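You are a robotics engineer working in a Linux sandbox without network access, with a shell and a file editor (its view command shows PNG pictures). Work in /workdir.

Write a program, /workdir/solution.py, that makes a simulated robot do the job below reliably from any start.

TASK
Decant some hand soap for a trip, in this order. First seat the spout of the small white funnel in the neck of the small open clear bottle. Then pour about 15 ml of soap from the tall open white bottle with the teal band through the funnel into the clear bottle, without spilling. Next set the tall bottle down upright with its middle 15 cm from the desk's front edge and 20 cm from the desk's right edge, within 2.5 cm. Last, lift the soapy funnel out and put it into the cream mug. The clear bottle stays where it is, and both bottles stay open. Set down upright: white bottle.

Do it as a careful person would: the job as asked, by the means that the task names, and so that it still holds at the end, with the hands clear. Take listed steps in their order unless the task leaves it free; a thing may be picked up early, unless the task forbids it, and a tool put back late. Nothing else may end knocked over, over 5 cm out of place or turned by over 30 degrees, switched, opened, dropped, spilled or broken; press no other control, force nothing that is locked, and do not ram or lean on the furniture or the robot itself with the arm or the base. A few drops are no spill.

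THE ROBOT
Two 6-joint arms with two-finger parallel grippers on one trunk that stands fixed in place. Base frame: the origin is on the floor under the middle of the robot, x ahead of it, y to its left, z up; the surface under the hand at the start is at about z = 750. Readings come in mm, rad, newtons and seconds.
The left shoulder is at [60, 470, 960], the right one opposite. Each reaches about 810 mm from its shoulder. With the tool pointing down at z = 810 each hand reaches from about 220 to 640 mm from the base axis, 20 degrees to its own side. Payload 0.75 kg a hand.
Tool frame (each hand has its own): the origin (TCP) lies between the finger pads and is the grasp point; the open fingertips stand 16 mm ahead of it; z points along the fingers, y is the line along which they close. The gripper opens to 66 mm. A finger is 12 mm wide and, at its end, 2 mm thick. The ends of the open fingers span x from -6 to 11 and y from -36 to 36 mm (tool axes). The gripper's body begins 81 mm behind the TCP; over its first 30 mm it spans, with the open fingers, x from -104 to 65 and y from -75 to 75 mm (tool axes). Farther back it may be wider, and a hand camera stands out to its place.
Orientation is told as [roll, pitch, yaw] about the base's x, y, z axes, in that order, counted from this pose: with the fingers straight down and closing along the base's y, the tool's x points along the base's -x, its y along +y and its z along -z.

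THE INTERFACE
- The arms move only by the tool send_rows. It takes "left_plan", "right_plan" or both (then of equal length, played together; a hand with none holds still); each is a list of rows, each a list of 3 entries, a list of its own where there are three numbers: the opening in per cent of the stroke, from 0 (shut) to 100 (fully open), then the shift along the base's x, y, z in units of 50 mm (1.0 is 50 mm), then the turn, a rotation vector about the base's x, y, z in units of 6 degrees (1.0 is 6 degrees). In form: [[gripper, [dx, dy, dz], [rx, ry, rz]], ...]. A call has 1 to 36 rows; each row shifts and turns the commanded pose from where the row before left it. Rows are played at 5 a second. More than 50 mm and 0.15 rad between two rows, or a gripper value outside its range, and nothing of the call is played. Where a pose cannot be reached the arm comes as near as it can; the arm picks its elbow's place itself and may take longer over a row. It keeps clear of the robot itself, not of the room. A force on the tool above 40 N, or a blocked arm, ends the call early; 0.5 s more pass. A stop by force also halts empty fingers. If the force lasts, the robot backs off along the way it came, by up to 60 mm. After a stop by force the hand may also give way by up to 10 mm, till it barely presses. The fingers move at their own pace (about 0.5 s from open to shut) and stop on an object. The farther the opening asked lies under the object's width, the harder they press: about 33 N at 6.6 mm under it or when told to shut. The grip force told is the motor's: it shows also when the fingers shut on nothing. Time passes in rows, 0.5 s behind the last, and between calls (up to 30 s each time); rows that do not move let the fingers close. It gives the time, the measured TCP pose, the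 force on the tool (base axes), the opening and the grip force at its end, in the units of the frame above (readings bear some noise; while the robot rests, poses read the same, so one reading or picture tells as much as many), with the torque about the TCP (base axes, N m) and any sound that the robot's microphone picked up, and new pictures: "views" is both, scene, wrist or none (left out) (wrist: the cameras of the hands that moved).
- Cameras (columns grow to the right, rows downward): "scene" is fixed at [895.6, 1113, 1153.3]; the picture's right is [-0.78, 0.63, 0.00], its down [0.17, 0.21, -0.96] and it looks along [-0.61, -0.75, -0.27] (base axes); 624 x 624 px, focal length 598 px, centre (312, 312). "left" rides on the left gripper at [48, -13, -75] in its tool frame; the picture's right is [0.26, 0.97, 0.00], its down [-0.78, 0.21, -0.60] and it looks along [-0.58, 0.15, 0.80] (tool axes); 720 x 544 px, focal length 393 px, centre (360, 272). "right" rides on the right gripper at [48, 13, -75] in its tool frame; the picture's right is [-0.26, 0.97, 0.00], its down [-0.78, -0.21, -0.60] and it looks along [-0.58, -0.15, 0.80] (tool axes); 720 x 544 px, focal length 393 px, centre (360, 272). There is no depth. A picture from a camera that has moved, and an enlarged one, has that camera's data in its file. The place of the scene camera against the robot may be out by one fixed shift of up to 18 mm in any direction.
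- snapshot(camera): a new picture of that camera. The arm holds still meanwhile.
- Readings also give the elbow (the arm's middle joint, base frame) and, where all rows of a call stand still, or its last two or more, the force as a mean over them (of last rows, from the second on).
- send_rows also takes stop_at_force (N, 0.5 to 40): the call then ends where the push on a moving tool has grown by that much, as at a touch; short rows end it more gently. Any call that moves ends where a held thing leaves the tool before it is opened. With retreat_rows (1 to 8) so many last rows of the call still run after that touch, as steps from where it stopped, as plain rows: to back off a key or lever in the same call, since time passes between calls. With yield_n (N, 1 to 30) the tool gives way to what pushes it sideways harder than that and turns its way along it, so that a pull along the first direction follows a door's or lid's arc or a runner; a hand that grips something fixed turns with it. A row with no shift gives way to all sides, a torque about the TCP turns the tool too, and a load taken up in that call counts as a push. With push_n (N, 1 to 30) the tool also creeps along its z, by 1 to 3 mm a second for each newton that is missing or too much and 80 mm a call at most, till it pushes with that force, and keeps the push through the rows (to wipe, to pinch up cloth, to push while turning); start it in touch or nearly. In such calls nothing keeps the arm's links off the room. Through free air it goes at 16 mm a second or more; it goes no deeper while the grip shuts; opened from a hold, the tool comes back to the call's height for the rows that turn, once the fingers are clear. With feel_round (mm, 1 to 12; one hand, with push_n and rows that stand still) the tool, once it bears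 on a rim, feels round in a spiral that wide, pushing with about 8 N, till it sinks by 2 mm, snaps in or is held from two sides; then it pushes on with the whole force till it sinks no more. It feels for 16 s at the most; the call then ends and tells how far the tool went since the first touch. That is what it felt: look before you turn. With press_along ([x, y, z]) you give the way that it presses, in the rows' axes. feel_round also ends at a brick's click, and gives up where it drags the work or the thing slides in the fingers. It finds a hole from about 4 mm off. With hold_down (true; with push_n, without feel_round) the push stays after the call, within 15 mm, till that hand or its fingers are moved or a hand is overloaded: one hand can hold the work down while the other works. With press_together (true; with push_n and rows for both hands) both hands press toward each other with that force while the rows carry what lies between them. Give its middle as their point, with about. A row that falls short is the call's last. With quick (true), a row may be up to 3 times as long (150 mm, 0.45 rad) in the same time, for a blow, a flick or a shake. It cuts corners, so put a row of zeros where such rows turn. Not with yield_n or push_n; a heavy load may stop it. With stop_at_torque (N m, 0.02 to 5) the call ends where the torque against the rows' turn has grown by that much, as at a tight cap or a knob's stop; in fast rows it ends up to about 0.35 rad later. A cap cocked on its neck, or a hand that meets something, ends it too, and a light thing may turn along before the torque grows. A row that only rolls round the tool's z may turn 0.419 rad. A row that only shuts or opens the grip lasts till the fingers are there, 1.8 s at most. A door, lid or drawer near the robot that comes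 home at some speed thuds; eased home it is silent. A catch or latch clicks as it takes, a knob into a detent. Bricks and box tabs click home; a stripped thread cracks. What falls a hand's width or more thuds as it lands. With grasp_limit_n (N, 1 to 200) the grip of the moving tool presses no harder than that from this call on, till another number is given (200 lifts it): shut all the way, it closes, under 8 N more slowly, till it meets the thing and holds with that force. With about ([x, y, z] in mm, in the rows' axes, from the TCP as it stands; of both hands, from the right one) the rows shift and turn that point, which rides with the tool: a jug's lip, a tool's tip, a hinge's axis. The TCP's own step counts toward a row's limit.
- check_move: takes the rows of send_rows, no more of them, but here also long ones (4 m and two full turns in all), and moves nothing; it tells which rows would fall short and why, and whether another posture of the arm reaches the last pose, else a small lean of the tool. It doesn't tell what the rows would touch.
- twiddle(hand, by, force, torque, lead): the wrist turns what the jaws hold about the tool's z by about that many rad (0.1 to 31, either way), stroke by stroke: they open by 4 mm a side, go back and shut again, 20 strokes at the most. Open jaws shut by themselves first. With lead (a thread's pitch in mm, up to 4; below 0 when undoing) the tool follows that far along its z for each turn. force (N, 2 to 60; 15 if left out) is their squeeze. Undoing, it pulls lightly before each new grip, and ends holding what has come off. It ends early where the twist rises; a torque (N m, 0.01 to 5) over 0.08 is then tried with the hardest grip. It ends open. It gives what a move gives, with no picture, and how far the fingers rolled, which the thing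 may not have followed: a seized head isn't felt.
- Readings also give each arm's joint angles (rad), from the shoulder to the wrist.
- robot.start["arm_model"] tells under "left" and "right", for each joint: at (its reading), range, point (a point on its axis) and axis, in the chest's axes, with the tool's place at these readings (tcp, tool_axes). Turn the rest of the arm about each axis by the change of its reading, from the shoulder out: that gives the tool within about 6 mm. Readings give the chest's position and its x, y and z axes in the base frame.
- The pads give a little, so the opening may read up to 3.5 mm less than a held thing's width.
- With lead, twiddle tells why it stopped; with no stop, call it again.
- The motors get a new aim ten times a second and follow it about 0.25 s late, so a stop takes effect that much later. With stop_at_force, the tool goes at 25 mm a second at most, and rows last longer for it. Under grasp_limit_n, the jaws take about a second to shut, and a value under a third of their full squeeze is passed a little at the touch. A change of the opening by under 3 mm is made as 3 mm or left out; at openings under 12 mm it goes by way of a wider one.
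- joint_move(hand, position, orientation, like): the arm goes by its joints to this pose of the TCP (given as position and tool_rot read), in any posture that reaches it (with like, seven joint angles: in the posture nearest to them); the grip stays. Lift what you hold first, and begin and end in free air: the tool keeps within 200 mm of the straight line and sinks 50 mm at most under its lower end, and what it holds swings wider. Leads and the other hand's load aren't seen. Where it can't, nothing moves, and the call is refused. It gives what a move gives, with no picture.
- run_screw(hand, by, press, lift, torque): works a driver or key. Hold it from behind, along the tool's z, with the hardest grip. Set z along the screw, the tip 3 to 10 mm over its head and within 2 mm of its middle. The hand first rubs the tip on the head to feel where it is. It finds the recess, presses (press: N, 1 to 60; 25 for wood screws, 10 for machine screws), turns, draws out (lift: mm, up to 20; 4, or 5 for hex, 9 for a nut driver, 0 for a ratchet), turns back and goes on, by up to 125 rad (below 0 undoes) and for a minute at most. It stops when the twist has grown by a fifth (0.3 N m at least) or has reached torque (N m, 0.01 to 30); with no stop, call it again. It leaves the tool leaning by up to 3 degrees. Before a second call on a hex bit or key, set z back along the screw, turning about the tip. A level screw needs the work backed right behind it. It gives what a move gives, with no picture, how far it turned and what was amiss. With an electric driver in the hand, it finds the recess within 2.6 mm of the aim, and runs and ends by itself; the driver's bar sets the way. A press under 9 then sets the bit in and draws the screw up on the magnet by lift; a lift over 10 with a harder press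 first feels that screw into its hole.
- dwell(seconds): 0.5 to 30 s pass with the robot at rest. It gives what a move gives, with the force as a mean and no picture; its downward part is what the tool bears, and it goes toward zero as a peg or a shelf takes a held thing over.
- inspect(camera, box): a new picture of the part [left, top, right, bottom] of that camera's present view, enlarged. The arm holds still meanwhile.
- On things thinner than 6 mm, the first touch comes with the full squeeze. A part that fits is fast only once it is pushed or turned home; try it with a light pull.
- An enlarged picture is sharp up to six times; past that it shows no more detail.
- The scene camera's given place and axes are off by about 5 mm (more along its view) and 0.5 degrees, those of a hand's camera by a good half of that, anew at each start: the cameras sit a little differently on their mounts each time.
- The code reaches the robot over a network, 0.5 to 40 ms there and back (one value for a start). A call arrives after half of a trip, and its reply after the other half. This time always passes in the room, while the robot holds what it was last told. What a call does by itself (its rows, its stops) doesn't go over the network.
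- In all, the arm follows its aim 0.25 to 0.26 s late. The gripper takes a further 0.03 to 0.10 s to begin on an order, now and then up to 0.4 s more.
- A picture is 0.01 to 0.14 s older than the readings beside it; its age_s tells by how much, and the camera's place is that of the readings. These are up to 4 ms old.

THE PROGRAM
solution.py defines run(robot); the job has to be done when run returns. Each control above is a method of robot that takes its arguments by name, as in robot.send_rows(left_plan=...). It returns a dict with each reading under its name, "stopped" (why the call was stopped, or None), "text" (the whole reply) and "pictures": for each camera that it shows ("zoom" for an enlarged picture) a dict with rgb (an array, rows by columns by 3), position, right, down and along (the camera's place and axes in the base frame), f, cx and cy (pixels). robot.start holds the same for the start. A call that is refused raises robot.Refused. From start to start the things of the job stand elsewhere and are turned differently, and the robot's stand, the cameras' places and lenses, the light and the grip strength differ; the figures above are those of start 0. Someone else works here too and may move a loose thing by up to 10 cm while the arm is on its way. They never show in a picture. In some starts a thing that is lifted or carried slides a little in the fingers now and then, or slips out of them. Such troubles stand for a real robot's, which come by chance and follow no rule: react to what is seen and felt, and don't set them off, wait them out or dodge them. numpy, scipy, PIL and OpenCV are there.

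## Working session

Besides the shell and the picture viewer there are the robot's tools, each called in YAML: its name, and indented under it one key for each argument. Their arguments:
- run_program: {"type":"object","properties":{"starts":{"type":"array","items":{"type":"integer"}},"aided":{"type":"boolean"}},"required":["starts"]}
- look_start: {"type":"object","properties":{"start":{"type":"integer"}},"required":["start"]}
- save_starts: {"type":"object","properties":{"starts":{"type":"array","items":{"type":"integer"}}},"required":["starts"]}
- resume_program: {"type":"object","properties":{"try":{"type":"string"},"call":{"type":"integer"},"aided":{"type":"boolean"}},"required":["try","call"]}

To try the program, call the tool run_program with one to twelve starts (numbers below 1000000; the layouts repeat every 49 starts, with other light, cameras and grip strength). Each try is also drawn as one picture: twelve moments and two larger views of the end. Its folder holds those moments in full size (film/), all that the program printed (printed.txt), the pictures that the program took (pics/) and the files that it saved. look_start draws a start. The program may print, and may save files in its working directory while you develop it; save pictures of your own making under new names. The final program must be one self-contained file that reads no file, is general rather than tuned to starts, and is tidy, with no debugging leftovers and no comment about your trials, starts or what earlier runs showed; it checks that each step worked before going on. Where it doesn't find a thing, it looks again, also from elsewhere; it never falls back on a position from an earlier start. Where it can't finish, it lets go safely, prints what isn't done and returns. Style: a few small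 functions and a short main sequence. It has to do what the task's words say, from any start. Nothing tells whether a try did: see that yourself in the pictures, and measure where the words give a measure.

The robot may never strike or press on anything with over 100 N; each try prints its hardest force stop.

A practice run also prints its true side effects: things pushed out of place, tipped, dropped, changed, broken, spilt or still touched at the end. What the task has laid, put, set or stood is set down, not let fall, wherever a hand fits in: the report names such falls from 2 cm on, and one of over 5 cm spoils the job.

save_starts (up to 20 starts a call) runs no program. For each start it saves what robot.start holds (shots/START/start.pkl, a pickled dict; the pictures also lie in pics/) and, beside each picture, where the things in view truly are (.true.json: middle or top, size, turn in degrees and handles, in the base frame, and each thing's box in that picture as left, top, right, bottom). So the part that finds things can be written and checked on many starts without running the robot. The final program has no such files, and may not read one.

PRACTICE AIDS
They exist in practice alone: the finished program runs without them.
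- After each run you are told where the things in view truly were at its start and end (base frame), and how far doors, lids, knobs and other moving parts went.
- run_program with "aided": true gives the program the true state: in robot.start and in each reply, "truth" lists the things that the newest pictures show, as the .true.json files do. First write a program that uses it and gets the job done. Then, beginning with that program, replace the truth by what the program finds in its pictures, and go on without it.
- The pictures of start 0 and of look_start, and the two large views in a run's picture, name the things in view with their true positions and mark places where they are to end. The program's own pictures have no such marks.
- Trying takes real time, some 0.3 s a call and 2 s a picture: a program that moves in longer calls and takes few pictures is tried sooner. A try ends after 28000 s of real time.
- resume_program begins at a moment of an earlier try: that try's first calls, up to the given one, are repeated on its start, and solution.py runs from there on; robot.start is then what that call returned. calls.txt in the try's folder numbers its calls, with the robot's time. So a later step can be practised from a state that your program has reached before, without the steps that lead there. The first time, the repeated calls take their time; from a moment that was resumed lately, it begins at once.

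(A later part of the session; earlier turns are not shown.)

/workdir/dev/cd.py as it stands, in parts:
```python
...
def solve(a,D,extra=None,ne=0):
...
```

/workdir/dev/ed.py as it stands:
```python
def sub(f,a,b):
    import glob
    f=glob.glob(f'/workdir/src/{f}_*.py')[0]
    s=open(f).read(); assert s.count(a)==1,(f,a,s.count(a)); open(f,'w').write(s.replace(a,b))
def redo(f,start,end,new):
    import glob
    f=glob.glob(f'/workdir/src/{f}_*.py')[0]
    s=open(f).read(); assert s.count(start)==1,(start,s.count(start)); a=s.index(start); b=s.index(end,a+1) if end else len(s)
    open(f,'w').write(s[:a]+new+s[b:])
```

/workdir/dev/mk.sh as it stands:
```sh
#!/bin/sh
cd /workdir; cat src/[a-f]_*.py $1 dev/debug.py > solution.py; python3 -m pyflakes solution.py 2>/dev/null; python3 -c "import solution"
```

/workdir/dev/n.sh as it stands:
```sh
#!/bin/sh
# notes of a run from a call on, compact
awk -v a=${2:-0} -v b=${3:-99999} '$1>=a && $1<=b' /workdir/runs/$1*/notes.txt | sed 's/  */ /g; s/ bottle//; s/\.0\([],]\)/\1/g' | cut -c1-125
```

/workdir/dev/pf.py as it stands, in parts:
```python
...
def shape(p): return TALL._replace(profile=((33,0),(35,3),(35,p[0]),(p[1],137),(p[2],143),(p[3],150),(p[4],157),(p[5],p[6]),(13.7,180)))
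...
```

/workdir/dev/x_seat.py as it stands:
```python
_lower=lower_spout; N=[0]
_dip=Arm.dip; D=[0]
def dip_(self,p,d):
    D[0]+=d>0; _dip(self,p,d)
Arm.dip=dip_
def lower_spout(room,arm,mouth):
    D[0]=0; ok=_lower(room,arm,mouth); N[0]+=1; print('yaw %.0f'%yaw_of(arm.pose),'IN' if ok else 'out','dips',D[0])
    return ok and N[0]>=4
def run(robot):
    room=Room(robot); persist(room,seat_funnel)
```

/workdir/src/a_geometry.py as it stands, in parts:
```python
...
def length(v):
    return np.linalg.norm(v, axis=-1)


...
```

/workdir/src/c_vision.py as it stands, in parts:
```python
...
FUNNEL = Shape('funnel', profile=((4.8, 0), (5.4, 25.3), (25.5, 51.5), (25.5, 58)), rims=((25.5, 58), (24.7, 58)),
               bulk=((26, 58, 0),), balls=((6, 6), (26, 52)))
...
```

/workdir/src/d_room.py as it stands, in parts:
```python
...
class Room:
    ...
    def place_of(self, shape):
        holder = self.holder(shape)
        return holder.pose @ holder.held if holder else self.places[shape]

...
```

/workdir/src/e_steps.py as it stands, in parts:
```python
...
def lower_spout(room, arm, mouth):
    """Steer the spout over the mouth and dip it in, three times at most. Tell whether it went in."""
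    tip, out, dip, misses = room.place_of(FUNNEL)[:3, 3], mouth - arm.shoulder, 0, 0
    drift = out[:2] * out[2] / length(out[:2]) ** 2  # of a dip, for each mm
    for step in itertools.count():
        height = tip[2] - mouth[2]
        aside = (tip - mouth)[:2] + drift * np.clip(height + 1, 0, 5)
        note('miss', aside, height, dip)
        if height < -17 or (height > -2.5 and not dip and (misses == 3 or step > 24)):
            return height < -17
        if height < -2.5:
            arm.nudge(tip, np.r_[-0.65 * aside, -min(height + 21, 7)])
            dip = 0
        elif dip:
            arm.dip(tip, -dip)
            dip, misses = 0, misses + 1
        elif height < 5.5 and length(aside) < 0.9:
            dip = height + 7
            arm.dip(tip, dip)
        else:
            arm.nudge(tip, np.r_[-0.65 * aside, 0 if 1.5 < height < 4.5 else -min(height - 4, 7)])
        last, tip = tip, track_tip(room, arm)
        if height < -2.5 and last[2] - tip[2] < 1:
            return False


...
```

```bash
cd /workdir; cat > dev/r14.py <<'EOF'
import glob,sys,numpy as np
for f in sorted(sum((glob.glob('/workdir/runs/%s*/notes.txt'%p) for p in sys.argv[1:]),[])):
    T={}; out=[]; print(f.split('/')[3])
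    for l in open(f):
        w=l.replace('ax',' ').replace('[',' ').replace(']',' ').replace(',',' ').split()
        if w[1]=='true': T[w[2]]=np.array(w[3:7],float)
        if w[1]=='viewpoint': yaw=float(w[3])
        if w[1]=='see' and w[3]=='funnel': ax=np.array(w[7:9],float)
        if w[1]=='neck':
            if out: print('  '.join(out))
            m=np.array(w[2:4],float)+.78*np.array(w[5:7],float); out=['cam%4d m-true(%4.1f,%4.1f)'%(yaw,*(m-T['clear'][:2]))]
        if w[1]=='miss':
            if float(w[5])>0: out.append(('IN ' if float(w[4])<-2.5 else '   ')+'[%4.1f,%4.1f>%4.1f,%4.1f T%2d,%2d ax%4.1f,%4.1f]'%(*prev,*map(float,w[2:4]),*pd,*pax))
            prev=np.array(w[2:4],float); pd=(T['funnel']-T['clear'])[:2]; pax=ax
    print('  '.join(out))
EOF
python3 dev/r14.py 067
```

```text
067_start105
cam  90 m-true(-0.0,-0.9)     [-0.7,-0.2> 1.6, 0.1 T 1,-1 ax 2.7,-1.4]     [ 0.3,-0.3> 1.6,-0.7 T 2,-1 ax 2.1,-1.3]     [ 0.1,-0.9> 1.0,-0.7 T 1,-2 ax 2.2,-1.6]
cam  90 m-true( 0.1, 0.7)  IN [-0.6, 0.5>-1.1,-0.5 T 1, 0 ax 1.7,-2.2]
cam  90 m-true(-0.2,-0.5)     [-0.6,-0.2> 0.8,-1.0 T 1,-1 ax 2.4,-2.4]  IN [-0.8,-0.0>-1.1, 0.9 T 1,-1 ax 2.8,-2.7]
cam  90 m-true(-0.3, 0.6)     [ 0.3, 0.7> 1.7,-0.1 T 2, 0 ax 3.1,-3.2]     [-0.7,-0.1> 1.0,-1.8 T 1,-1 ax 2.7,-3.1]     [-0.6,-0.4>-0.1, 0.4 T 1,-1 ax 3.0,-3.1]
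cam  90 m-true(-0.3,-0.1)  IN [-0.5,-0.4>-1.4, 1.0 T 1,-1 ax 2.3,-1.9]
067_start138
cam-100 m-true( 0.2,-1.3)  IN [-0.4,-0.6>-0.0,-0.9 T 1, 0 ax 2.3, 0.3]
cam-100 m-true( 0.4, 0.0)  IN [-0.4, 0.6>-1.5,-2.5 T 1, 1 ax 2.4, 0.5]
cam-100 m-true( 0.4,-0.0)     [ 0.1,-0.2> 1.4, 0.1 T 2, 1 ax 2.4, 1.7]  IN [-0.3, 0.4>-0.6,-1.3 T 1, 1 ax 1.8, 1.4]
cam-100 m-true( 0.2, 0.9)     [-0.2,-0.5> 1.1, 0.5 T 1, 1 ax 3.0, 0.1]     [ 0.1, 0.7> 1.2, 0.4 T 1, 2 ax 2.3, 0.4]     [ 0.6,-0.4> 3.2,-0.7 T 2, 1 ax 2.8, 0.2]
cam-100 m-true( 0.3, 0.1)     [-0.6, 0.2>-0.9, 0.5 T 2, 1 ax 3.5, 0.6]     [-0.2, 0.0> 0.6, 0.8 T 1, 1 ax 2.6, 1.3]     [ 0.0,-0.5> 2.2, 1.5 T 2, 1 ax 3.4, 1.3]
cam-110 m-true( 0.7,-0.1)     [ 0.0,-0.1> 1.4, 0.5 T 2,-1 ax 3.1,-0.5]  IN [-0.2,-0.0>-0.9,-1.3 T 1, 1 ax 2.9,-0.5]
067_start142
cam  90 m-true(-0.7, 0.1)  IN [-0.3, 0.4>-2.1, 0.4 T 0, 0 ax 1.2,-0.3]
cam  90 m-true(-1.0, 0.5)  IN [-0.5, 0.4>-0.3, 0.4 T 0, 0 ax 3.8,-1.7]
cam  90 m-true(-0.5, 0.9)  IN [-0.7, 0.3> 0.4, 1.6 T 0, 0 ax 1.7,-1.7]
cam  90 m-true(-0.9, 0.6)     [ 0.0, 0.2> 1.1, 0.1 T 0, 0 ax 1.4,-0.4]  IN [ 0.3, 0.4>-0.5, 0.4 T 0, 0 ax 1.8,-1.3]
067_start154
cam 100 m-true(-1.0,-0.4)  IN [-0.1, 0.2>-1.0, 0.4 T 0, 0 ax-0.2,-0.9]
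cam  90 m-true(-1.1, 2.7)  IN [-0.7,-0.5>-1.9, 0.8 T 0, 0 ax 2.2,-3.5]
cam  90 m-true(-0.6,-0.3)     [ 0.3,-0.4> 1.2,-0.6 T 1,-2 ax 1.1,-1.9]     [ 0.7, 0.4> 1.8, 0.4 T 1,-1 ax 1.1,-1.7]     [ 0.5, 0.4> 2.2, 0.3 T 0,-1 ax 0.9,-1.5]
cam 100 m-true(-1.8,-0.7)     [ 0.1, 0.8>-0.3,-1.2 T 0,-1 ax 0.8,-3.1]     [ 0.4, 0.6> 1.5,-0.8 T 0,-1 ax 1.0,-2.7]     [ 0.0, 0.3>-0.0, 0.1 T 0, 0 ax 0.9,-0.4]
cam  90 m-true(-1.1,-0.3)     [-0.5,-0.7> 0.6, 0.0 T 1,-2 ax 1.8,-2.2]     [ 0.6, 0.3> 0.8, 0.2 T 1, 0 ax 1.2,-3.0]  IN [-0.3,-0.5> 4.9,-4.9 T 0,-1 ax 0.6,-1.5]
067_start180
cam 100 m-true(-1.2, 0.1)  IN [-0.7,-0.1>-0.8, 0.8 T 0,-1 ax 1.2,-2.5]
cam 100 m-true(-0.5,-2.0)     [-0.8, 0.2>-0.5, 1.6 T 0, 1 ax 2.3,-2.7]     [ 0.2, 0.2> 0.6,-0.6 T 2,-1 ax 2.9,-2.4]     [-0.6,-0.0> 0.6, 1.4 T 1,-1 ax 2.9,-2.4]
cam 100 m-true(-0.5,-0.2)     [-0.5, 0.2> 0.6,-0.5 T 1,-1 ax 1.6,-2.3]     [ 0.7,-0.4>-0.3,-3.3 T 2,-2 ax 0.4,-1.4]     [-0.2,-0.7> 0.0,-0.5 T 1,-2 ax 0.7,-0.9]
cam 100 m-true(-0.7, 0.4)     [ 0.5,-0.4> 1.2,-0.2 T 2, 0 ax 2.5,-1.3]     [ 0.6, 0.1> 1.1,-1.6 T 2, 0 ax 2.1,-1.1]     [ 0.0,-0.6> 0.9,-0.1 T 1, 0 ax 2.0,-1.1]
cam 100 m-true(-0.4,-0.6)     [-0.1,-0.6> 0.3,-2.4 T 1,-2 ax 1.4,-2.0]     [-0.5,-0.0> 0.3,-0.1 T 1,-1 ax 1.7,-2.4]     [-0.5,-0.3> 1.1,-0.3 T 1,-2 ax 1.2,-1.3]
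cam 100 m-true(-1.0,-2.1)     [-0.1, 0.8> 0.4, 1.5 T 1, 1 ax 1.9,-1.8]     [ 0.5, 0.1> 1.4,-0.6 T 1,-1 ax 2.4,-1.0]     [-0.1,-0.7>-0.5,-0.7 T 1,-1 ax 0.7,-1.1]
cam 100 m-true(-1.1,-1.2)     [-0.1,-0.6>-1.0,-1.5 T 1,-2 ax 1.7,-3.4]     [-0.6, 0.1> 0.2, 0.1 T 2,-1 ax 2.2,-3.4]     [-0.7, 0.5> 0.2, 0.5 T 1,-1 ax 2.5,-3.4]
cam 100 m-true(-0.4,-2.1)     [ 0.3, 0.2> 1.0, 0.3 T 2,-1 ax 2.4,-2.2]  IN [-0.7, 0.4>-1.6,-0.4 T 1, 0 ax 2.1,-2.8]
067_start187
cam-100 m-true( 0.8,-0.2)     [-0.7,-0.4>-0.2, 1.3 T 1, 0 ax 2.1, 1.3]     [ 0.2, 0.4> 0.5, 1.6 T 1, 1 ax 1.2, 0.3]     [ 0.5, 0.2> 0.3, 0.7 T 2, 1 ax 1.1, 0.4]
cam-100 m-true( 0.3, 1.2)     [ 0.4, 0.7> 1.0, 0.8 T 1, 3 ax 2.2,-1.1]     [ 0.6,-0.6> 0.9, 2.0 T 2, 2 ax 2.1,-0.5]     [ 0.0,-0.8> 0.8, 1.5 T 1, 2 ax 1.6,-0.1]
cam-100 m-true( 0.3, 0.1)     [ 0.2,-0.5> 1.0,-0.2 T 2, 0 ax 2.5,-0.7]     [ 0.4, 0.1> 0.6,-0.2 T 1, 0 ax 2.2,-0.3]     [-0.4, 0.3>-0.0, 1.8 T 1, 1 ax 1.9,-0.5]
cam-100 m-true( 1.1, 0.3)  IN [-0.4,-0.7>-0.6,-2.1 T 1, 1 ax 2.7,-0.4]
```

```bash
cd /workdir; cat > dev/r15.py <<'EOF'
import glob,sys,numpy as np
from scipy.optimize import minimize
from scipy.stats import ncx2
R=[];g=0
for f in sorted(glob.glob('/workdir/runs/0[4-9]*/notes.txt')):
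    run=int(f.split('/')[3][:3]); prev=None
    if run<48: continue
    for l in open(f):
        w=l.replace('ax',' ').replace('[',' ').replace(']',' ').replace(',',' ').split()
        if w[1]=='viewpoint': hand,yaw=w[2],float(w[3])
        if w[1]=='see' and w[3]=='funnel': ax=np.array(w[7:9],float)
        if w[1]=='neck':
            g+=1; k=0; side=1 if hand=='right' else -1; m=np.array(w[2:4],float); out=m-[60,470*side]; u=out/np.hypot(*out); v=side*np.array([-u[1],u[0]]); drift=-132/np.hypot(*out)
        if w[1]=='miss' and len(w)==6:
            a=np.array(w[2:4],float); h=float(w[4])
            if float(w[5])>0: k+=1; R.append((run,g,k,side,h<-2.5,prev@u,prev@v,a@u,a@v,ph,pax@u,pax@v,drift,h,prev[0],prev[1]*side))
            prev=a; ph=h; pax=ax
R=np.array(R); ok=R[:,4]>0; print(len(R),ok.sum())
np.set_printoptions(precision=2,suppress=True)
for run in np.unique(R[:,0]):
    m=R[:,0]==run; print(int(run),m.sum(),ok[m].sum(),'in',R[m&ok,5:7].mean(0),'out',R[m&~ok,5:7].mean(0),'land-pred',(R[m&~ok,7:9]-R[m&~ok,5:7]).mean(0),(R[m&~ok,7:9]-R[m&~ok,5:7]).std(0),'in: ',(R[m&ok,7:9]-R[m&ok,5:7]).mean(0),R[m&ok,13].mean().round(1))
def logit(cols,names,m=None):
    m=np.ones(len(R),bool) if m is None else m
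    X=np.c_[np.ones(m.sum()),cols[m]]; y=ok[m]; b=np.zeros(X.shape[1])
    for _ in range(30):
        p=1/(1+np.exp(-X@b)); H=X.T@(X*(p*(1-p))[:,None])+1e-6*np.eye(len(b)); b+=np.linalg.solve(H,X.T@(y-p))
    print(m.sum(),' '.join('%s %.2f±%.2f'%t for t in zip(['c']+names,b,np.sqrt(np.diag(np.linalg.inv(H))))))
for m in (None,R[:,3]==1,R[:,3]==-1,R[:,2]==1,R[:,0]!=66):
    logit(np.c_[R[:,5],R[:,6],R[:,5]**2+R[:,6]**2,R[:,9],R[:,10],R[:,11],R[:,2]==1],['rad','tan','r2','h','axr','axt','first'],m)
F=R[~ok]; X=np.c_[np.ones(len(F)),F[:,9]-3.5,F[:,5]]; print('radial landing error vs height',np.linalg.lstsq(X,F[:,7]-F[:,5],rcond=None)[0],'drift',F[:,12].mean())
EOF
python3 dev/r15.py
```

```text
428 89
48 65 13 in [-0.01  0.05] out [0.05 0.03] land-pred [ 0.43 -0.06] [0.73 0.75] in:  [-1.61  0.23] -6.6
51 57 12 in [-0.17  0.19] out [ 0.15 -0.06] land-pred [0.72 0.1 ] [0.81 0.72] in:  [-0.96 -0.32] -5.9
52 1 1 in [-0.49  0.09] out [nan nan] land-pred [nan nan] [nan nan] in:  [-0.25  1.  ] -4.1
53 46 11 in [-0.22  0.06] out [-0.   -0.03] land-pred [0.36 0.22] [0.82 0.72] in:  [-0.57  0.33] -6.0
55 4 3 in [0.04 0.17] out [ 0.5  -0.04] land-pred [-0.5   1.25] [0. 0.] in:  [-0.88 -0.81] -5.6
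57 1 1 in [0.42 0.16] out [nan nan] land-pred [nan nan] [nan nan] in:  [-3.47 -0.05] -9.8
58 40 12 in [-0.3   0.03] out [-0.04  0.05] land-pred [ 0.4  -0.06] [0.86 0.66] in:  [-1.02  0.45] -5.8
63 14 3 in [-0.12 -0.24] out [-0.01 -0.04] land-pred [ 0.61 -0.22] [0.76 0.8 ] in:  [-0.68 -0.46] -5.6
66 131 16 in [-1.04  0.03] out [-1.39  0.5 ] land-pred [0.58 0.19] [0.68 0.72] in:  [-0.77  0.11] -5.9
67 69 17 in [-0.35 -0.27] out [-0.01 -0.01] land-pred [0.88 0.27] [0.77 0.9 ] in:  [-0.46  0.15] -6.0
428 c -0.86±0.32 rad -1.14±0.33 tan -0.33±0.27 r2 -0.77±0.21 h -0.14±0.09 axr -0.07±0.05 axt -0.03±0.10 first 0.94±0.26
322 c -0.77±0.35 rad -1.24±0.37 tan -0.28±0.30 r2 -0.71±0.24 h -0.15±0.10 axr -0.08±0.05 axt 0.03±0.11 first 0.90±0.29
106 c -2.44±1.27 rad -1.12±0.89 tan -0.81±0.73 r2 -0.92±0.49 h -0.06±0.30 axr 0.33±0.31 axt 0.21±0.37 first 0.73±0.70
138 c 0.24±707.11 rad -1.41±0.56 tan 0.08±0.46 r2 -1.00±0.42 h -0.20±0.16 axr -0.18±0.13 axt -0.21±0.16 first 0.24±707.11
297 c -1.36±0.43 rad -1.22±0.38 tan -0.09±0.32 r2 -0.18±0.64 h -0.05±0.10 axr -0.06±0.05 axt -0.00±0.11 first 0.93±0.30
radial landing error vs height [ 0.54 -0.05 -0.05] drift -0.2016329725119214/workdir/dev/r15.py:21: RuntimeWarning: Mean of empty slice.
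  m=R[:,0]==run; print(int(run),m.sum(),ok[m].sum(),'in',R[m&ok,5:7].mean(0),'out',R[m&~ok,5:7].mean(0),'land-pred',(R[m&~ok,7:9]-R[m&~ok,5:7]).mean(0),(R[m&~ok,7:9]-R[m&~ok,5:7]).std(0),'in: ',(R[m&ok,7:9]-R[m&ok,5:7]).mean(0),R[m&ok,13].mean().round(1))
numpy/_core/_methods.py:136: RuntimeWarning: invalid value encountered in divide
  ret = um.true_divide(
numpy/_core/_methods.py:222: RuntimeWarning: Degrees of freedom <= 0 for slice
  ret = _var(a, axis=axis, dtype=dtype, out=out, ddof=ddof,
numpy/_core/_methods.py:180: RuntimeWarning: invalid value encountered in divide
  arrmean = um.true_divide(arrmean, div, out=arrmean,
numpy/_core/_methods.py:211: RuntimeWarning: invalid value encountered in divide
  ret = um.true_divide(
```

```bash
cd /workdir; sh dev/n.sh 067_start154 266 290
```

```text
266 see right funnel [502.2 0.9 835. ] ax[ 0.7 -1.5] 0.59
266 miss [-1.2 -1.3] 3.18 0
267 true funnel [504, 2, 861] 0
268 see right funnel [502.9 1.9 834. ] ax[ 0.6 -1.5] 0.60
268 miss [-0.3 -0.5] 2.30 0
269 true funnel [506, 1, 853] 8
269 true clear [506, 1, 790] 5
270 see right funnel [507.6 -2.4 826.5] ax[-8.2 8.9] 0.60
270 miss [ 4.9 -4.9] -5.46 9.30
271 true funnel [503, 5, 844] 4
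271 true clear [504, 4, 790] 1
272 see right funnel [502.7 3.5 817. ] ax[-3.9 3.2] 0.61
272 miss [-0.2 0.1] -14.43 0
273 true funnel [503, 5, 837] 3
274 see right funnel [502.1 3.9 811.1] ax[-2.8 2.6] 0.64
274 miss [-0.7 0.5] -20.39 0
275 true funnel [504, 3, 831] 0
275 true clear [504, 3, 789] 0
282 see right clear [502.2 1.2 753.7] ax[0.8 0.4] 0.45
283 see right funnel [502.2 -1.5 806.7] ax[ 1.1 -0.2] 0.56
283 DONE seat_funnel
```

```bash
cd /workdir; export PYTHONPATH=$PYTHONPATH:dev; python3 - <<'EOF'
from ed import *
sub('e','''    tip, out, dip, misses = room.place_of(FUNNEL)[:3, 3], mouth - arm.shoulder, 0, 0
    drift = out[:2] * out[2] / length(out[:2]) ** 2  # of a dip, for each mm
    for step in itertools.count():
        height = tip[2] - mouth[2]
        aside = (tip - mouth)[:2] + drift * np.clip(height + 1, 0, 5)
''','''    tip, dip, misses = room.place_of(FUNNEL)[:3, 3], 0, 0
    for step in itertools.count():
        aside, height = (tip - mouth)[:2], tip[2] - mouth[2]
''')
EOF
sh dev/mk.sh dev/x_seat.py
```

```text
(no output)
```

run_program:
  starts: [187,180,154,105,138,90]
  aided: true

```text
start 187: the program ran to its end; ended at 331 s after 239 calls; force stops 0; side effects: none; picture: runs/068_start187/film.png
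truly, at the start (base frame, mm): small funnel middle [276.0, 82.0, 779.0], turned 27.0 degrees; travel spray bottle middle [451.0, 23.0, 789.0], turned -163.0 degrees; soap refill bottle middle [364.0, -118.0, 840.0], turned -174.0 degrees; desk front top [270.0, 280.0, 750.0], turned -90.0 degrees; mug middle [287.0, 195.0, 797.0], turned 95.0 degrees; refill cap middle [450.0, -230.0, 759.0], turned -90.0 degrees; clear sprayer hood middle [570.0, 1.0, 836.0], turned -90.0 degrees; sprayer button middle [570.0, 1.0, 837.0], slid to -0.0 (shut 0.0, open 4.0); sprayer top middle [570.0, 1.0, 790.0], turned -90.0 degrees; hand soap pump middle [676.0, -186.0, 937.0], slid to -0.0 (shut 0.0, open 13.0)
truly, at the end (base frame, mm): small funnel middle [451.0, 23.0, 831.0], turned -53.0 degrees; travel spray bottle middle [451.0, 23.0, 789.0], turned -162.0 degrees; soap refill bottle middle [364.0, -118.0, 840.0], turned -174.0 degrees; desk front top [270.0, 280.0, 750.0], turned -90.0 degrees; mug middle [287.0, 195.0, 797.0], turned 95.0 degrees; clear sprayer hood middle [570.0, 1.0, 836.0], turned -90.0 degrees; sprayer button middle [570.0, 1.0, 837.0], slid to -0.0 (shut 0.0, open 4.0); sprayer top middle [570.0, 1.0, 790.0], turned -90.0 degrees; leather pouch middle [703.0, 98.0, 789.0]; crumpled tissue middle [572.0, 319.0, 757.0], its own corners [[505.0, 332.0, 760.0], [558.0, 255.0, 758.0], [638.0, 299.0, 756.0], [603.0, 386.0, 755.0]], 74% lying open; pointed cap middle [677.0, -65.0, 841.0], turned -90.0 degrees; refill cap middle [450.0, -230.0, 759.0], turned -90.0 degrees; saline bottle middle [677.0, -65.0, 787.0], turned -90.0 degrees; round cap middle [683.0, -99.0, 829.0], turned -82.0 degrees; cooling lotion bottle middle [683.0, -99.0, 788.0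], turned -82.0 degrees; hand soap pump middle [676.0, -186.0, 937.0], slid to -0.0 (shut 0.0, open 13.0)
truly, parts that move: sprayer button slides from 0 (shut) to 4 (open) mm: -0 at the start, -0 to -0 on the way, -0 at the end; hand soap pump slides from 0 (shut) to 13 (open) mm: -0 at the start, -0 to -0 on the way, -0 at the end; left desk drawer slides from 0 (shut) to 350 (open) mm: 0 at the start, 0 to 0 on the way, 0 at the end
yaw 33 out dips 3
yaw 15 IN dips 3
yaw 33 IN dips 2
yaw 15 IN dips 1

start 180: the program ran to its end; ended at 309 s after 217 calls; force stops 0; side effects: none; picture: runs/068_start180/film.png
truly, at the start (base frame, mm): small funnel middle [334.0, 50.0, 779.0], turned 63.0 degrees; travel spray bottle middle [491.0, -13.0, 789.0], turned -133.0 degrees; soap refill bottle middle [425.0, -144.0, 840.0], turned -166.0 degrees; desk front top [320.0, 230.0, 750.0], turned -90.0 degrees; mug middle [368.0, 266.0, 797.0], turned 18.0 degrees; refill cap middle [500.0, -280.0, 759.0], turned -90.0 degrees; clear sprayer hood middle [620.0, -49.0, 836.0], turned -90.0 degrees; sprayer button middle [620.0, -49.0, 837.0], slid to -0.0 (shut 0.0, open 4.0); sprayer top middle [620.0, -49.0, 790.0], turned -90.0 degrees; hand soap pump middle [726.0, -236.0, 937.0], slid to -0.0 (shut 0.0, open 13.0); crumpled tissue middle [622.0, 269.0, 757.0], its own corners [[555.0, 282.0, 760.0], [608.0, 205.0, 758.0], [688.0, 249.0, 756.0], [653.0, 336.0, 755.0]], 74% lying open
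truly, at the end (base frame, mm): small funnel middle [490.0, -13.0, 831.0], turned 89.0 degrees; travel spray bottle middle [490.0, -13.0, 789.0], turned -133.0 degrees; soap refill bottle middle [425.0, -144.0, 840.0], turned -166.0 degrees; desk front top [320.0, 230.0, 750.0], turned -90.0 degrees; mug middle [368.0, 266.0, 797.0], turned 18.0 degrees; clear sprayer hood middle [620.0, -49.0, 836.0], turned -90.0 degrees; sprayer button middle [620.0, -49.0, 837.0], slid to -0.0 (shut 0.0, open 4.0); sprayer top middle [620.0, -49.0, 790.0], turned -90.0 degrees; leather pouch middle [753.0, 48.0, 789.0]; crumpled tissue middle [622.0, 269.0, 757.0], its own corners [[555.0, 282.0, 760.0], [608.0, 205.0, 758.0], [688.0, 249.0, 756.0], [653.0, 336.0, 755.0]], 74% lying open; USB plug middle [766.0, 196.0, 758.0], turned 82.0 degrees; USB lead middle [852.0, 167.0, 753.0]; hair tie middle [685.0, 365.0, 752.0]
truly, parts that move: sprayer button slides from 0 (shut) to 4 (open) mm: -0 at the start, -0 to -0 on the way, -0 at the end; hand soap pump slides from 0 (shut) to 13 (open) mm: -0 at the start, -0 to -0 on the way, -0 at the end; right desk drawer slides from 0 (shut) to 350 (open) mm: 0 at the start, 0 to 0 on the way, 0 at the end
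yaw -69 IN dips 1
yaw -87 out dips 3
yaw -68 IN dips 2
yaw -85 IN dips 1

start 154: the program ran to its end; ended at 323 s after 234 calls; force stops 0; side effects: none; picture: runs/068_start154/film.png
truly, at the start (base frame, mm): small funnel middle [313.0, 71.0, 779.0], turned -25.0 degrees; travel spray bottle middle [506.0, 2.0, 789.0], turned -15.0 degrees; soap refill bottle middle [413.0, -82.0, 840.0], turned 28.0 degrees; desk front top [320.0, 280.0, 750.0], turned -90.0 degrees; mug middle [301.0, 274.0, 797.0], turned -8.0 degrees; clear sprayer hood middle [620.0, 1.0, 836.0], turned -90.0 degrees; sprayer button middle [620.0, 1.0, 837.0], slid to -0.0 (shut 0.0, open 4.0); sprayer top middle [620.0, 0.0, 790.0], turned -90.0 degrees; crumpled tissue middle [622.0, 319.0, 757.0], its own corners [[555.0, 332.0, 760.0], [608.0, 255.0, 758.0], [688.0, 299.0, 756.0], [653.0, 386.0, 755.0]], 74% lying open; refill cap middle [500.0, -230.0, 759.0], turned -90.0 degrees
truly, at the end (base frame, mm): small funnel middle [504.0, 3.0, 833.0], turned 6.0 degrees; travel spray bottle middle [504.0, 3.0, 789.0], turned -14.0 degrees; soap refill bottle middle [413.0, -82.0, 840.0], turned 28.0 degrees; desk front top [320.0, 280.0, 750.0], turned -90.0 degrees; mug middle [301.0, 274.0, 797.0], turned -8.0 degrees; clear sprayer hood middle [620.0, 1.0, 836.0], turned -90.0 degrees; sprayer button middle [620.0, 1.0, 837.0], slid to -0.0 (shut 0.0, open 4.0); sprayer top middle [620.0, 0.0, 790.0], turned -90.0 degrees; refill cap middle [500.0, -230.0, 759.0], turned -90.0 degrees; hand soap pump middle [726.0, -186.0, 937.0], slid to -0.0 (shut 0.0, open 13.0); hand soap bottle collar middle [734.0, -193.0, 836.0], turned -132.0 degrees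; pointed cap middle [726.0, -65.0, 841.0], turned -90.0 degrees; round cap middle [733.0, -100.0, 829.0], turned -82.0 degrees; hand soap bottle middle [734.0, -193.0, 828.0], turned -132.0 degrees; cooling lotion bottle middle [733.0, -100.0, 788.0], turned -82.0 degrees; saline bottle middle [726.0, -65.0, 787.0], turned -90.0 degrees
truly, parts that move: sprayer button slides from 0 (shut) to 4 (open) mm: -0 at the start, -0 to -0 on the way, -0 at the end; right desk drawer slides from 0 (shut) to 350 (open) mm: 0 at the start, 0 to 0 on the way, 0 at the end; hand soap pump slides from 0 (shut) to 13 (open) mm: -0 at the start, -0 to -0 on the way, -0 at the end
yaw -47 IN dips 1
yaw -65 out dips 3
yaw -83 IN dips 2
yaw -65 IN dips 1

start 105: the program ran to its end; ended at 544 s after 404 calls; force stops 0; side effects: none; picture: runs/068_start105/film.png
truly, at the start (base frame, mm): small funnel middle [313.0, 71.0, 779.0], turned -25.0 degrees; travel spray bottle middle [506.0, 2.0, 789.0], turned -15.0 degrees; soap refill bottle middle [413.0, -82.0, 840.0], turned 28.0 degrees; desk front top [320.0, 280.0, 750.0], turned -90.0 degrees; mug middle [301.0, 274.0, 797.0], turned -8.0 degrees; refill cap middle [500.0, -230.0, 759.0], turned -90.0 degrees; clear sprayer hood middle [620.0, 1.0, 836.0], turned -90.0 degrees; sprayer button middle [620.0, 1.0, 837.0], slid to -0.0 (shut 0.0, open 4.0); sprayer top middle [620.0, 1.0, 790.0], turned -90.0 degrees; hand soap pump middle [726.0, -186.0, 937.0], slid to -0.0 (shut 0.0, open 13.0); hand soap bottle collar middle [734.0, -193.0, 836.0], turned -132.0 degrees
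truly, at the end (base frame, mm): small funnel middle [506.0, 2.0, 831.0], turned 18.0 degrees; travel spray bottle middle [506.0, 2.0, 789.0], turned -15.0 degrees; soap refill bottle middle [413.0, -82.0, 840.0], turned 28.0 degrees; desk front top [320.0, 280.0, 750.0], turned -90.0 degrees; mug middle [301.0, 274.0, 797.0], turned -8.0 degrees; clear sprayer hood middle [620.0, 1.0, 836.0], turned -90.0 degrees; sprayer button middle [620.0, 1.0, 837.0], slid to -0.0 (shut 0.0, open 4.0); sprayer top middle [620.0, 1.0, 790.0], turned -90.0 degrees; refill cap middle [500.0, -230.0, 759.0], turned -90.0 degrees; leather pouch middle [753.0, 98.0, 789.0]; crumpled tissue middle [622.0, 319.0, 757.0], its own corners [[555.0, 332.0, 760.0], [608.0, 255.0, 758.0], [688.0, 299.0, 756.0], [653.0, 386.0, 755.0]], 74% lying open; USB lead middle [852.0, 217.0, 753.0]
truly, parts that move: sprayer button slides from 0 (shut) to 4 (open) mm: -0 at the start, -0 to -0 on the way, -0 at the end; hand soap pump slides from 0 (shut) to 13 (open) mm: -0 at the start, -0 to -0 on the way, -0 at the end; right desk drawer slides from 0 (shut) to 350 (open) mm: 0 at the start, 0 to 0 on the way, 0 at the end
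yaw -47 IN dips 1
yaw -65 out dips 3
yaw -48 out dips 3
yaw -65 out dips 3
yaw -47 out dips 3
yaw -66 out dips 3
seat_funnel: the spout does not go into the neck
yaw -68 IN dips 1

start 138: the program ran to its end; ended at 390 s after 293 calls; force stops 0; side effects: none; picture: runs/068_start138/film.png
truly, at the start (base frame, mm): small funnel middle [276.0, 82.0, 779.0], turned 26.0 degrees; travel spray bottle middle [451.0, 23.0, 789.0], turned -163.0 degrees; soap refill bottle middle [364.0, -118.0, 840.0], turned -174.0 degrees; desk front top [270.0, 280.0, 750.0], turned -90.0 degrees; mug middle [287.0, 195.0, 797.0], turned 95.0 degrees; clear sprayer hood middle [570.0, 1.0, 836.0], turned -90.0 degrees; sprayer button middle [570.0, 1.0, 837.0], slid to -0.0 (shut 0.0, open 4.0); refill cap middle [450.0, -230.0, 759.0], turned -90.0 degrees; sprayer top middle [570.0, 0.0, 790.0], turned -90.0 degrees; hand soap pump middle [676.0, -186.0, 937.0], slid to -0.0 (shut 0.0, open 13.0)
truly, at the end (base frame, mm): small funnel middle [450.0, 23.0, 833.0], turned -39.0 degrees; travel spray bottle middle [451.0, 23.0, 789.0], turned -162.0 degrees; soap refill bottle middle [364.0, -118.0, 840.0], turned -174.0 degrees; desk front top [270.0, 280.0, 750.0], turned -90.0 degrees; mug middle [287.0, 195.0, 797.0], turned 95.0 degrees; clear sprayer hood middle [570.0, 1.0, 836.0], turned -90.0 degrees; sprayer button middle [570.0, 1.0, 837.0], slid to -0.0 (shut 0.0, open 4.0); sprayer top middle [570.0, 0.0, 790.0], turned -90.0 degrees; leather pouch middle [703.0, 98.0, 789.0]; crumpled tissue middle [572.0, 319.0, 757.0], its own corners [[505.0, 332.0, 760.0], [558.0, 255.0, 758.0], [638.0, 299.0, 756.0], [603.0, 386.0, 755.0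]], 74% lying open; pointed cap middle [676.0, -65.0, 841.0], turned -90.0 degrees; refill cap middle [450.0, -230.0, 759.0], turned -90.0 degrees; round cap middle [683.0, -100.0, 829.0], turned -82.0 degrees; saline bottle middle [676.0, -65.0, 787.0], turned -90.0 degrees; cooling lotion bottle middle [683.0, -100.0, 788.0], turned -82.0 degrees; USB plug middle [716.0, 246.0, 758.0], turned 82.0 degrees
truly, parts that move: sprayer button slides from 0 (shut) to 4 (open) mm: -0 at the start, -0 to -0 on the way, -0 at the end; hand soap pump slides from 0 (shut) to 13 (open) mm: -0 at the start, -0 to -0 on the way, -0 at the end
yaw 33 IN dips 2
yaw 14 out dips 3
yaw 34 out dips 3
yaw 16 out dips 3
yaw 35 IN dips 1

start 90: the program ran to its end; ended at 434 s after 245 calls; force stops 0; side effects: none; picture: runs/068_start90/film.png
truly, at the start (base frame, mm): small funnel middle [485.0, 178.0, 779.0], turned 32.0 degrees; travel spray bottle middle [562.0, 1.0, 789.0], turned 156.0 degrees; soap refill bottle middle [469.0, -150.0, 840.0], turned -56.0 degrees; desk front top [370.0, 230.0, 750.0], turned -90.0 degrees; mug middle [424.0, 345.0, 797.0], turned 73.0 degrees; crumpled tissue middle [672.0, 269.0, 757.0], its own corners [[605.0, 282.0, 760.0], [658.0, 205.0, 758.0], [738.0, 249.0, 756.0], [703.0, 336.0, 755.0]], 74% lying open; clear sprayer hood middle [670.0, -49.0, 836.0], turned -90.0 degrees; sprayer button middle [670.0, -49.0, 837.0], slid to -0.0 (shut 0.0, open 4.0); refill cap middle [550.0, -280.0, 759.0], turned -90.0 degrees
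truly, at the end (base frame, mm): small funnel middle [559.0, 4.0, 834.0], turned 176.0 degrees; travel spray bottle middle [559.0, 4.0, 789.0], turned 158.0 degrees; soap refill bottle middle [469.0, -150.0, 840.0], turned -56.0 degrees; desk front top [370.0, 230.0, 750.0], turned -90.0 degrees; mug middle [424.0, 345.0, 797.0], turned 73.0 degrees; clear sprayer hood middle [670.0, -49.0, 836.0], turned -90.0 degrees; sprayer button middle [670.0, -49.0, 837.0], slid to -0.0 (shut 0.0, open 4.0); sprayer top middle [670.0, -49.0, 790.0], turned -90.0 degrees; pointed cap middle [777.0, -115.0, 841.0], turned -90.0 degrees; round cap middle [783.0, -149.0, 829.0], turned -82.0 degrees; saline bottle middle [777.0, -115.0, 787.0], turned -90.0 degrees; hand soap pump middle [776.0, -236.0, 937.0], slid to -0.0 (shut 0.0, open 13.0); cooling lotion bottle middle [783.0, -149.0, 788.0], turned -82.0 degrees; right desk drawer middle [440.0, -53.0, 649.0], slid to 0.0 (shut 0.0, open 350.0); hand soap bottle collar middle [784.0, -243.0, 836.0], turned -132.0 degrees; leather pouch middle [803.0, 48.0, 789.0]
truly, parts that move: sprayer button slides from 0 (shut) to 4 (open) mm: -0 at the start, -0 to -0 on the way, -0 at the end; right desk drawer slides from 0 (shut) to 350 (open) mm: 0 at the start, 0 to 0 on the way, 0 at the end; hand soap pump slides from 0 (shut) to 13 (open) mm: -0 at the start, -0 to -0 on the way, -0 at the end; left desk drawer slides from 0 (shut) to 350 (open) mm: 0 at the start, 0 to 0 on the way, 0 at the end; laptop lid turns from 0 (shut) to 135 (open) degrees: -0 at the start, -0 to -0 on the way, -0 at the end
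seat_funnel: the funnel is not where it was
yaw -43 IN dips 1
yaw -61 out dips 3
yaw -43 IN dips 1
yaw -61 IN dips 1
```

```bash
cd /workdir; python3 dev/r14.py 068 | cut -c1-170; python3 dev/r11.py 068; sh dev/n.sh 068_start90 | grep -B8 -A12 TROUBLE | head -40
```

```text
068_start105
cam  90 m-true(-0.6, 0.3)  IN [-0.1,-0.8>-0.9, 0.5 T 0, 0 ax 0.5,-0.6]
cam  90 m-true(-0.6, 0.3)     [-0.5, 0.3> 1.4, 0.7 T 0, 0 ax 1.7,-2.5]     [ 0.1, 0.7>-0.2, 1.0 T 1, 0 ax 2.0,-3.4]     [-0.1, 0.6>-1.4,-0.4 T 1, 0 ax 1.8,-3.7]
cam  90 m-true(-0.3,-0.0)     [ 0.6,-0.4> 0.6,-1.3 T 1,-1 ax 0.9,-1.8]     [ 0.5, 0.2>-0.0, 2.0 T 1, 0 ax 1.1,-1.9]     [ 0.5, 0.1> 1.4,-0.3 T 1, 0 ax 1.3,-1.7]
cam  90 m-true(-0.2, 2.1)     [-0.6,-0.2> 0.7,-0.2 T 0, 1 ax 1.4,-2.6]     [ 0.5, 0.1> 0.7, 0.9 T 1, 1 ax 1.3,-2.3]     [ 0.3,-0.2>-0.0,-0.2 T 1, 1 ax 1.1,-2.4]
cam  90 m-true(-0.6, 0.3)     [ 0.6,-0.1> 0.3, 0.7 T 1, 0 ax 1.7,-1.5]     [ 0.4, 0.3> 0.0, 0.2 T 1, 0 ax 1.9,-2.2]     [ 0.6,-0.5> 0.8,-0.3 T 1,-1 ax 1.7,-2.0]
cam  90 m-true(-0.8, 0.2)     [-0.5,-0.6>-0.1, 0.4 T 0,-1 ax 1.0,-1.9]     [-0.4, 0.2>-1.4, 0.2 T 0, 0 ax 1.6,-4.7]     [ 0.5,-0.5> 0.7,-0.5 T 1, 0 ax 2.4,-6.3]
cam  90 m-true(-0.7, 0.5)  IN [-0.6,-0.0>-1.4, 1.7 T 0,-1 ax 1.3,-2.4]
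068_start138
cam-100 m-true( 0.4, 0.7)     [ 0.5, 0.2> 2.1,-1.8 T 1, 0 ax 2.0, 1.0]  IN [ 0.6, 0.3>-1.5,-1.6 T 1, 1 ax 0.5, 0.3]
cam-100 m-true( 1.0, 0.3)     [-0.5,-0.3>-0.0,-1.3 T 1,-1 ax 3.2, 0.5]     [ 0.2, 0.3> 0.7,-1.1 T 1, 0 ax 1.5, 0.5]     [ 0.2,-0.1>-0.3,-1.2 T 0,-1 ax 1.6, 0.9]
cam-100 m-true( 0.1, 0.5)     [-0.2,-0.2>-0.5,-1.0 T 0, 0 ax 2.2, 1.0]     [ 0.1,-0.6>-0.3,-1.5 T 1,-1 ax 2.9, 0.8]     [ 0.2, 0.4> 0.5, 0.3 T 1, 0 ax 2.3, 0.6]
cam-100 m-true( 1.0, 0.7)     [ 0.8,-0.0> 0.1,-2.3 T 2, 0 ax 1.6, 0.1]     [-0.1,-0.5>-0.7,-0.8 T 0,-1 ax 1.4, 0.8]     [-0.8, 0.0>-1.6,-0.2 T-1, 0 ax 1.2, 1.2]
cam-100 m-true( 0.0,-0.5)  IN [-0.5,-0.5>-1.4,-0.6 T 0, 0 ax 2.2, 1.5]
068_start154
cam  90 m-true(-0.6,-0.2)  IN [-0.6,-0.7>-1.8, 0.6 T 0,-1 ax 0.5,-1.6]
cam  90 m-true(-0.9, 1.2)     [ 0.1, 0.5>-1.7, 1.2 T 0, 0 ax 1.2,-3.9]     [-0.3,-0.1>-1.4,-0.1 T 3,-1 ax 6.7,-12.1]     [ 0.3,-0.0>-4.2, 7.1 T 3,-2 ax10.0,-16.8]
cam 100 m-true(-1.0, 0.3)     [-0.3,-0.3>-0.2,-0.4 T-1,-1 ax-0.3,-2.0]  IN [ 0.2,-0.6>-1.0, 0.4 T 0,-1 ax-0.2,-2.4]
cam  90 m-true(-0.2, 0.1)  IN [-0.6, 0.2>-1.8, 1.0 T 0, 0 ax-0.4,-2.3]
068_start180
cam 100 m-true(-1.3, 0.7)  IN [-0.2,-0.5>-2.5, 1.9 T 0,-1 ax 1.6,-3.0]
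cam 100 m-true(-1.2,-0.6)     [ 0.3,-0.2> 0.6,-0.5 T 1,-1 ax 0.6,-2.6]     [-0.4,-0.0>-1.2,-0.8 T 0,-1 ax 1.1,-2.4]     [-0.7,-0.5>-0.0,-2.0 T 0,-2 ax 1.4,-2.6]
cam 100 m-true(-0.9, 0.2)     [-0.4, 0.7>-0.4, 1.0 T 0, 0 ax 1.5,-3.6]  IN [ 0.3, 0.0>-1.4, 1.2 T 0, 0 ax 1.1,-3.3]
cam 100 m-true(-0.5,-0.9)  IN [-0.6, 0.5>-1.7, 2.2 T 1, 0 ax 1.3,-3.0]
068_start187
cam-100 m-true( 0.3, 0.6)     [-0.4, 0.8> 0.1, 1.2 T 1, 2 ax 2.5,-0.8]     [ 0.3, 0.8> 0.4, 1.4 T 1, 2 ax 1.6,-1.4]     [ 0.2,-0.1> 1.1,-1.2 T 1, 1 ax 0.8,-1.4]
cam-110 m-true( 0.7, 1.0)     [-0.3, 0.4> 1.4, 0.6 T 0, 1 ax 1.9, 0.1]     [ 0.5, 0.4> 1.1, 0.7 T 1, 1 ax 1.6,-0.1]  IN [ 0.4, 0.5>-0.4,-1.9 T 1, 2 ax 0.7,-0.8]
cam-100 m-true( 0.6, 0.2)     [ 0.3,-0.9> 0.9,-0.6 T 1,-1 ax 2.5,-0.0]  IN [ 0.7,-0.1>-1.4,-1.5 T 1, 0 ax 1.2,-0.9]
cam-110 m-true( 0.5, 0.4)  IN [-0.3,-0.8>-1.1,-0.7 T 0, 0 ax 2.2, 1.0]
068_start90
cam  90 m-true( 0.9, 4.6)  IN [-0.0,-0.6>-2.5, 0.6 T 1,-2 ax 2.1,-1.4]
cam  80 m-true( 1.2, 4.2)     [ 0.0, 0.8>-0.3, 1.1 T 1, 1 ax 1.0,-0.2]     [ 0.2, 0.8> 0.9,-0.4 T 2, 1 ax 1.1,-0.2]     [ 0.7, 0.1> 0.9,-0.3 T 2, 0 ax 1.0, 0.1]
cam  90 m-true( 1.1, 3.4)  IN [-0.5, 0.0>-1.3, 0.8 T 0,-1 ax 1.3, 0.0]
cam  80 m-true( 0.6, 3.3)  IN [-0.4,-0.4>-0.2,-0.0 T 1,-2 ax 1.1,-1.2]
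068_start105 | IN(0,1 t0 z-5) | (1,1 t1 z0) (0,1 t2 z0) (0,0 t2 z0) | (1,-2 t0 z0) (1,3 t1 z0) (2,-1 t1 z0) | (2,1 t1 z0) (2,2 t1 z0) (1,1 t1 z0) | (1,1 t1 z0) (1,1 t1 z0) (2,0 t1 z0) | (0,0 t2 z0) (-1,0 t3 z0) (1,0 t3 z0) | IN(-1,1 t2 z-7)
068_start138 | (2,-1 t0 z0) IN(-1,-1 t1 z-6) | (0,-2 t1 z0) (1,0 t1 z0) (0,-2 t1 z0) | (0,-1 t1 z0) (0,-1 t1 z0) (1,0 t0 z0) | (0,-1 t1 z0) (-1,-1 t1 z0) (-1,0 t1 z0) | IN(0,-1 t1 z-6)
068_start154 | IN(-1,0 t1 z-6) | (1,-1 t8 z-1) (2,-1 t8 z0) (4,-3 t25 z-1) | (0,-1 t1 z0) IN(-1,0 t1 z-3) | IN(-1,0 t1 z-5)
068_start180 | IN(0,0 t2 z-8) | (1,-1 t0 z0) (0,-1 t1 z0) (0,-2 t0 z0) | (-1,0 t1 z0) IN(0,-1 t2 z-5) | IN(0,1 t2 z-7)
068_start187 | (1,2 t1 z0) (1,3 t1 z0) (1,0 t1 z0) | (1,1 t1 z0) (1,2 t0 z0) IN(0,-1 t1 z-5) | (2,-1 t0 z0) IN(0,-1 t1 z-5) | IN(0,0 t2 z-7)
068_start90 | IN(0,-1 t3 z-6) | (1,1 t1 z0) (2,0 t1 z0) (2,0 t1 z0) | IN(-1,0 t2 z-5) | IN(1,-1 t2 z-3)
 33 search tall [ 472. -152. 750.] ax[0. 0.] 0.34 0.12
 33 search mug [420. 332. 750.] ax[0. 0.] 0.28 0.10
 33 search funnel [488. 180. 750.] ax[0. 0.] 0.29 0.09
 33 search clear [568. 0. 750.] ax[0. 0.] 0.32 0.13
 33 funnel grip left 10.00 55.00 23.11
 35 true funnel [417, 241, 773] 59
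 36 true funnel [415, 243, 768] 63
 36 see left funnel [502.8 203.8 750.9] ax[-1.4 3.9] 0.26
 36 TROUBLE seat_funnel the funnel is not where it was
 37 true funnel [405, 255, 765] 69
 67 search tall [ 472. -152. 750.] ax[0. 0.] 0.39 0.11
 67 search mug [420. 328. 750.] ax[0. 0.] 0.27 0.10
 67 viewpoint left -170.00 55.00 330.00 34.00 10.13 0.00
 70 see left mug [418. 327.4 743.5] ax[-0.9 -2.3] 0.43
 71 search funnel [656. 468. 750.] ax[0. 0.] 0.07 0.06
 71 search funnel [431.6 273.6 754.6] ax[-66. -66.] z0.36 0.12 0.09
 71 viewpoint left 60.00 55.00 330.00 34.00 28.23 21.94
 74 see left funnel [422.8 274.8 758.8] ax[-57.2 -73.7] z0.36 0.73
 75 search clear [568. 0. 750.] ax[0. 0.] 0.31 0.13
 75 funnel grip left 0.00 45.00 19.23
 78 see left funnel [423.4 276.8 758.9] ax[-57.8 -73.4] z0.36 0.62
```

```bash
cd /workdir; sh dev/n.sh 068_start154 112 160 | cut -c1-90
```

```text
112 see right funnel [503.1 2.4 831.6] ax[ 1.2 -3.9] 0.51
112 miss [-0.9 -0.6] 2.79 0
113 true funnel [505, 3, 859] 2
114 see right funnel [504.1 3.5 831. ] ax[ 1.2 -3.9] 0.51
114 miss [0.1 0.5] 2.09 0
115 true funnel [504, 5, 856] 8
115 true clear [503, 6, 790] 5
116 see right funnel [502.4 5.2 828.8] ax[ 4.4 -7.7] 0.49
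116 miss [-1.7 1.2] 0.64 9.09
117 true funnel [504, 5, 859] 7
117 true clear [506, 2, 790] 3
118 true clear [506, 2, 790] 2
118 see right funnel [500.7 7.9 829.9] ax[ 7.4 -12. ] 0.50
118 miss [-3.5 2.5] 2.62 0
119 true funnel [507, 4, 857] 7
119 true clear [505, 3, 789] 0
120 see right funnel [503.8 7. 829.4] ax[ 7. -12.1] 0.50
120 miss [-0.3 1.7] 2.05 0
121 true funnel [506, 4, 857] 8
121 true clear [504, 3, 789] 0
122 see right funnel [502.7 7.4 829.4] ax[ 7.4 -12.9] 0.51
122 miss [-1.4 2.3] 2.00 0
123 true funnel [506, 4, 858] 7
123 true clear [505, 3, 789] 0
124 see right funnel [502.8 6.5 829.6] ax[ 7.4 -12.6] 0.51
124 miss [-1.3 1.3] 2.23 0
125 true funnel [508, 2, 858] 7
126 see right funnel [505.2 5. 830.4] ax[ 6.5 -11.8] 0.51
126 miss [ 1.1 -0.3] 3.06 0
128 see right funnel [505.1 4.9 830. ] ax[ 6.5 -11.8] 0.50
128 miss [ 1. -0.4] 2.69 0
129 true funnel [507, 2, 858] 7
129 true clear [504, 3, 789] 1
130 true clear [504, 3, 789] 0
130 see right funnel [503.8 5. 829.6] ax[ 6.7 -12.1] 0.51
130 miss [-0.3 -0.1] 2.23 0
131 true funnel [506, 2, 857] 8
131 true clear [504, 3, 789] 1
132 see right funnel [502.8 5.3 829.1] ax[ 8.3 -13.4] 0.50
132 miss [-1.4 -0.1] 1.83 9.23
133 true funnel [506, 3, 859] 10
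133 true clear [504, 3, 789] 0
134 see right funnel [502.3 6.4 831.3] ax[ 10. -15.9] 0.51
134 miss [-1.8 1. ] 4.08 0
135 true funnel [507, 3, 857] 10
136 see right funnel [503.5 6.6 829.7] ax[ 9.5 -15.7] 0.51
136 miss [-0.7 1.2] 2.48 0
137 true funnel [507, 2, 857] 10
138 see right funnel [503.3 6. 829.6] ax[ 9.5 -15.4] 0.50
138 miss [-0.9 0.6] 2.34 0
140 see right funnel [503.3 6. 829.7] ax[ 9.5 -15.5] 0.51
140 miss [-0.9 0.6] 2.40 0
142 see right funnel [503.4 5.9 829.7] ax[ 9.5 -15.5] 0.51
142 miss [-0.8 0.5] 2.47 0
143 true funnel [508, 1, 857] 10
143 true clear [505, 3, 789] 0
144 see right funnel [504.4 5.4 829.6] ax[ 10. -16.8] 0.51
144 miss [ 0.3 -0. ] 2.36 0
145 true funnel [505, 6, 856] 24
145 true clear [501, 9, 791] 9
146 true funnel [505, 6, 856] 25
146 see right funnel [499.9 12.5 830.9] ax[ 18.2 -30.8] 0.52
146 miss [-4.2 7.1] 3.74 9.36
147 true funnel [506, 7, 863] 25
147 true clear [504, 5, 790] 2
148 true clear [504, 5, 790] 3
148 see right funnel [498.3 16.1 838.2] ax[ 22.4 -38.4] z0.90 0.50
148 miss [-5.9 10.6] 10.96 0
149 true clear [504, 3, 789] 0
149 see right clear [503.2 1.1 752. ] ax[ 0.2 -0.5] 0.49
150 true funnel [504, 8, 867] 26
151 draw [0. 0. 0.] [ 0. 0.2 -0.2] 0.00
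152 true funnel [505, 8, 873] 25
153 draw [-1.5 0.9 4.2] [-0. -0.6 0.6] 0.04
154 true funnel [507, 6, 883] 24
155 draw [-0.8 1.1 10.4] [-0.1 -0.5 0.5] -0.00
156 true funnel [506, 6, 891] 24
157 draw [ 1.3 -0.8 20.3] [-0.1 -0.7 0.5] -0.05
158 true funnel [504, 8, 895] 24
159 draw [ 0.7 -0.9 27.5] [-0.1 -0.8 0.6] -0.03
160 true funnel [506, 8, 904] 24
```

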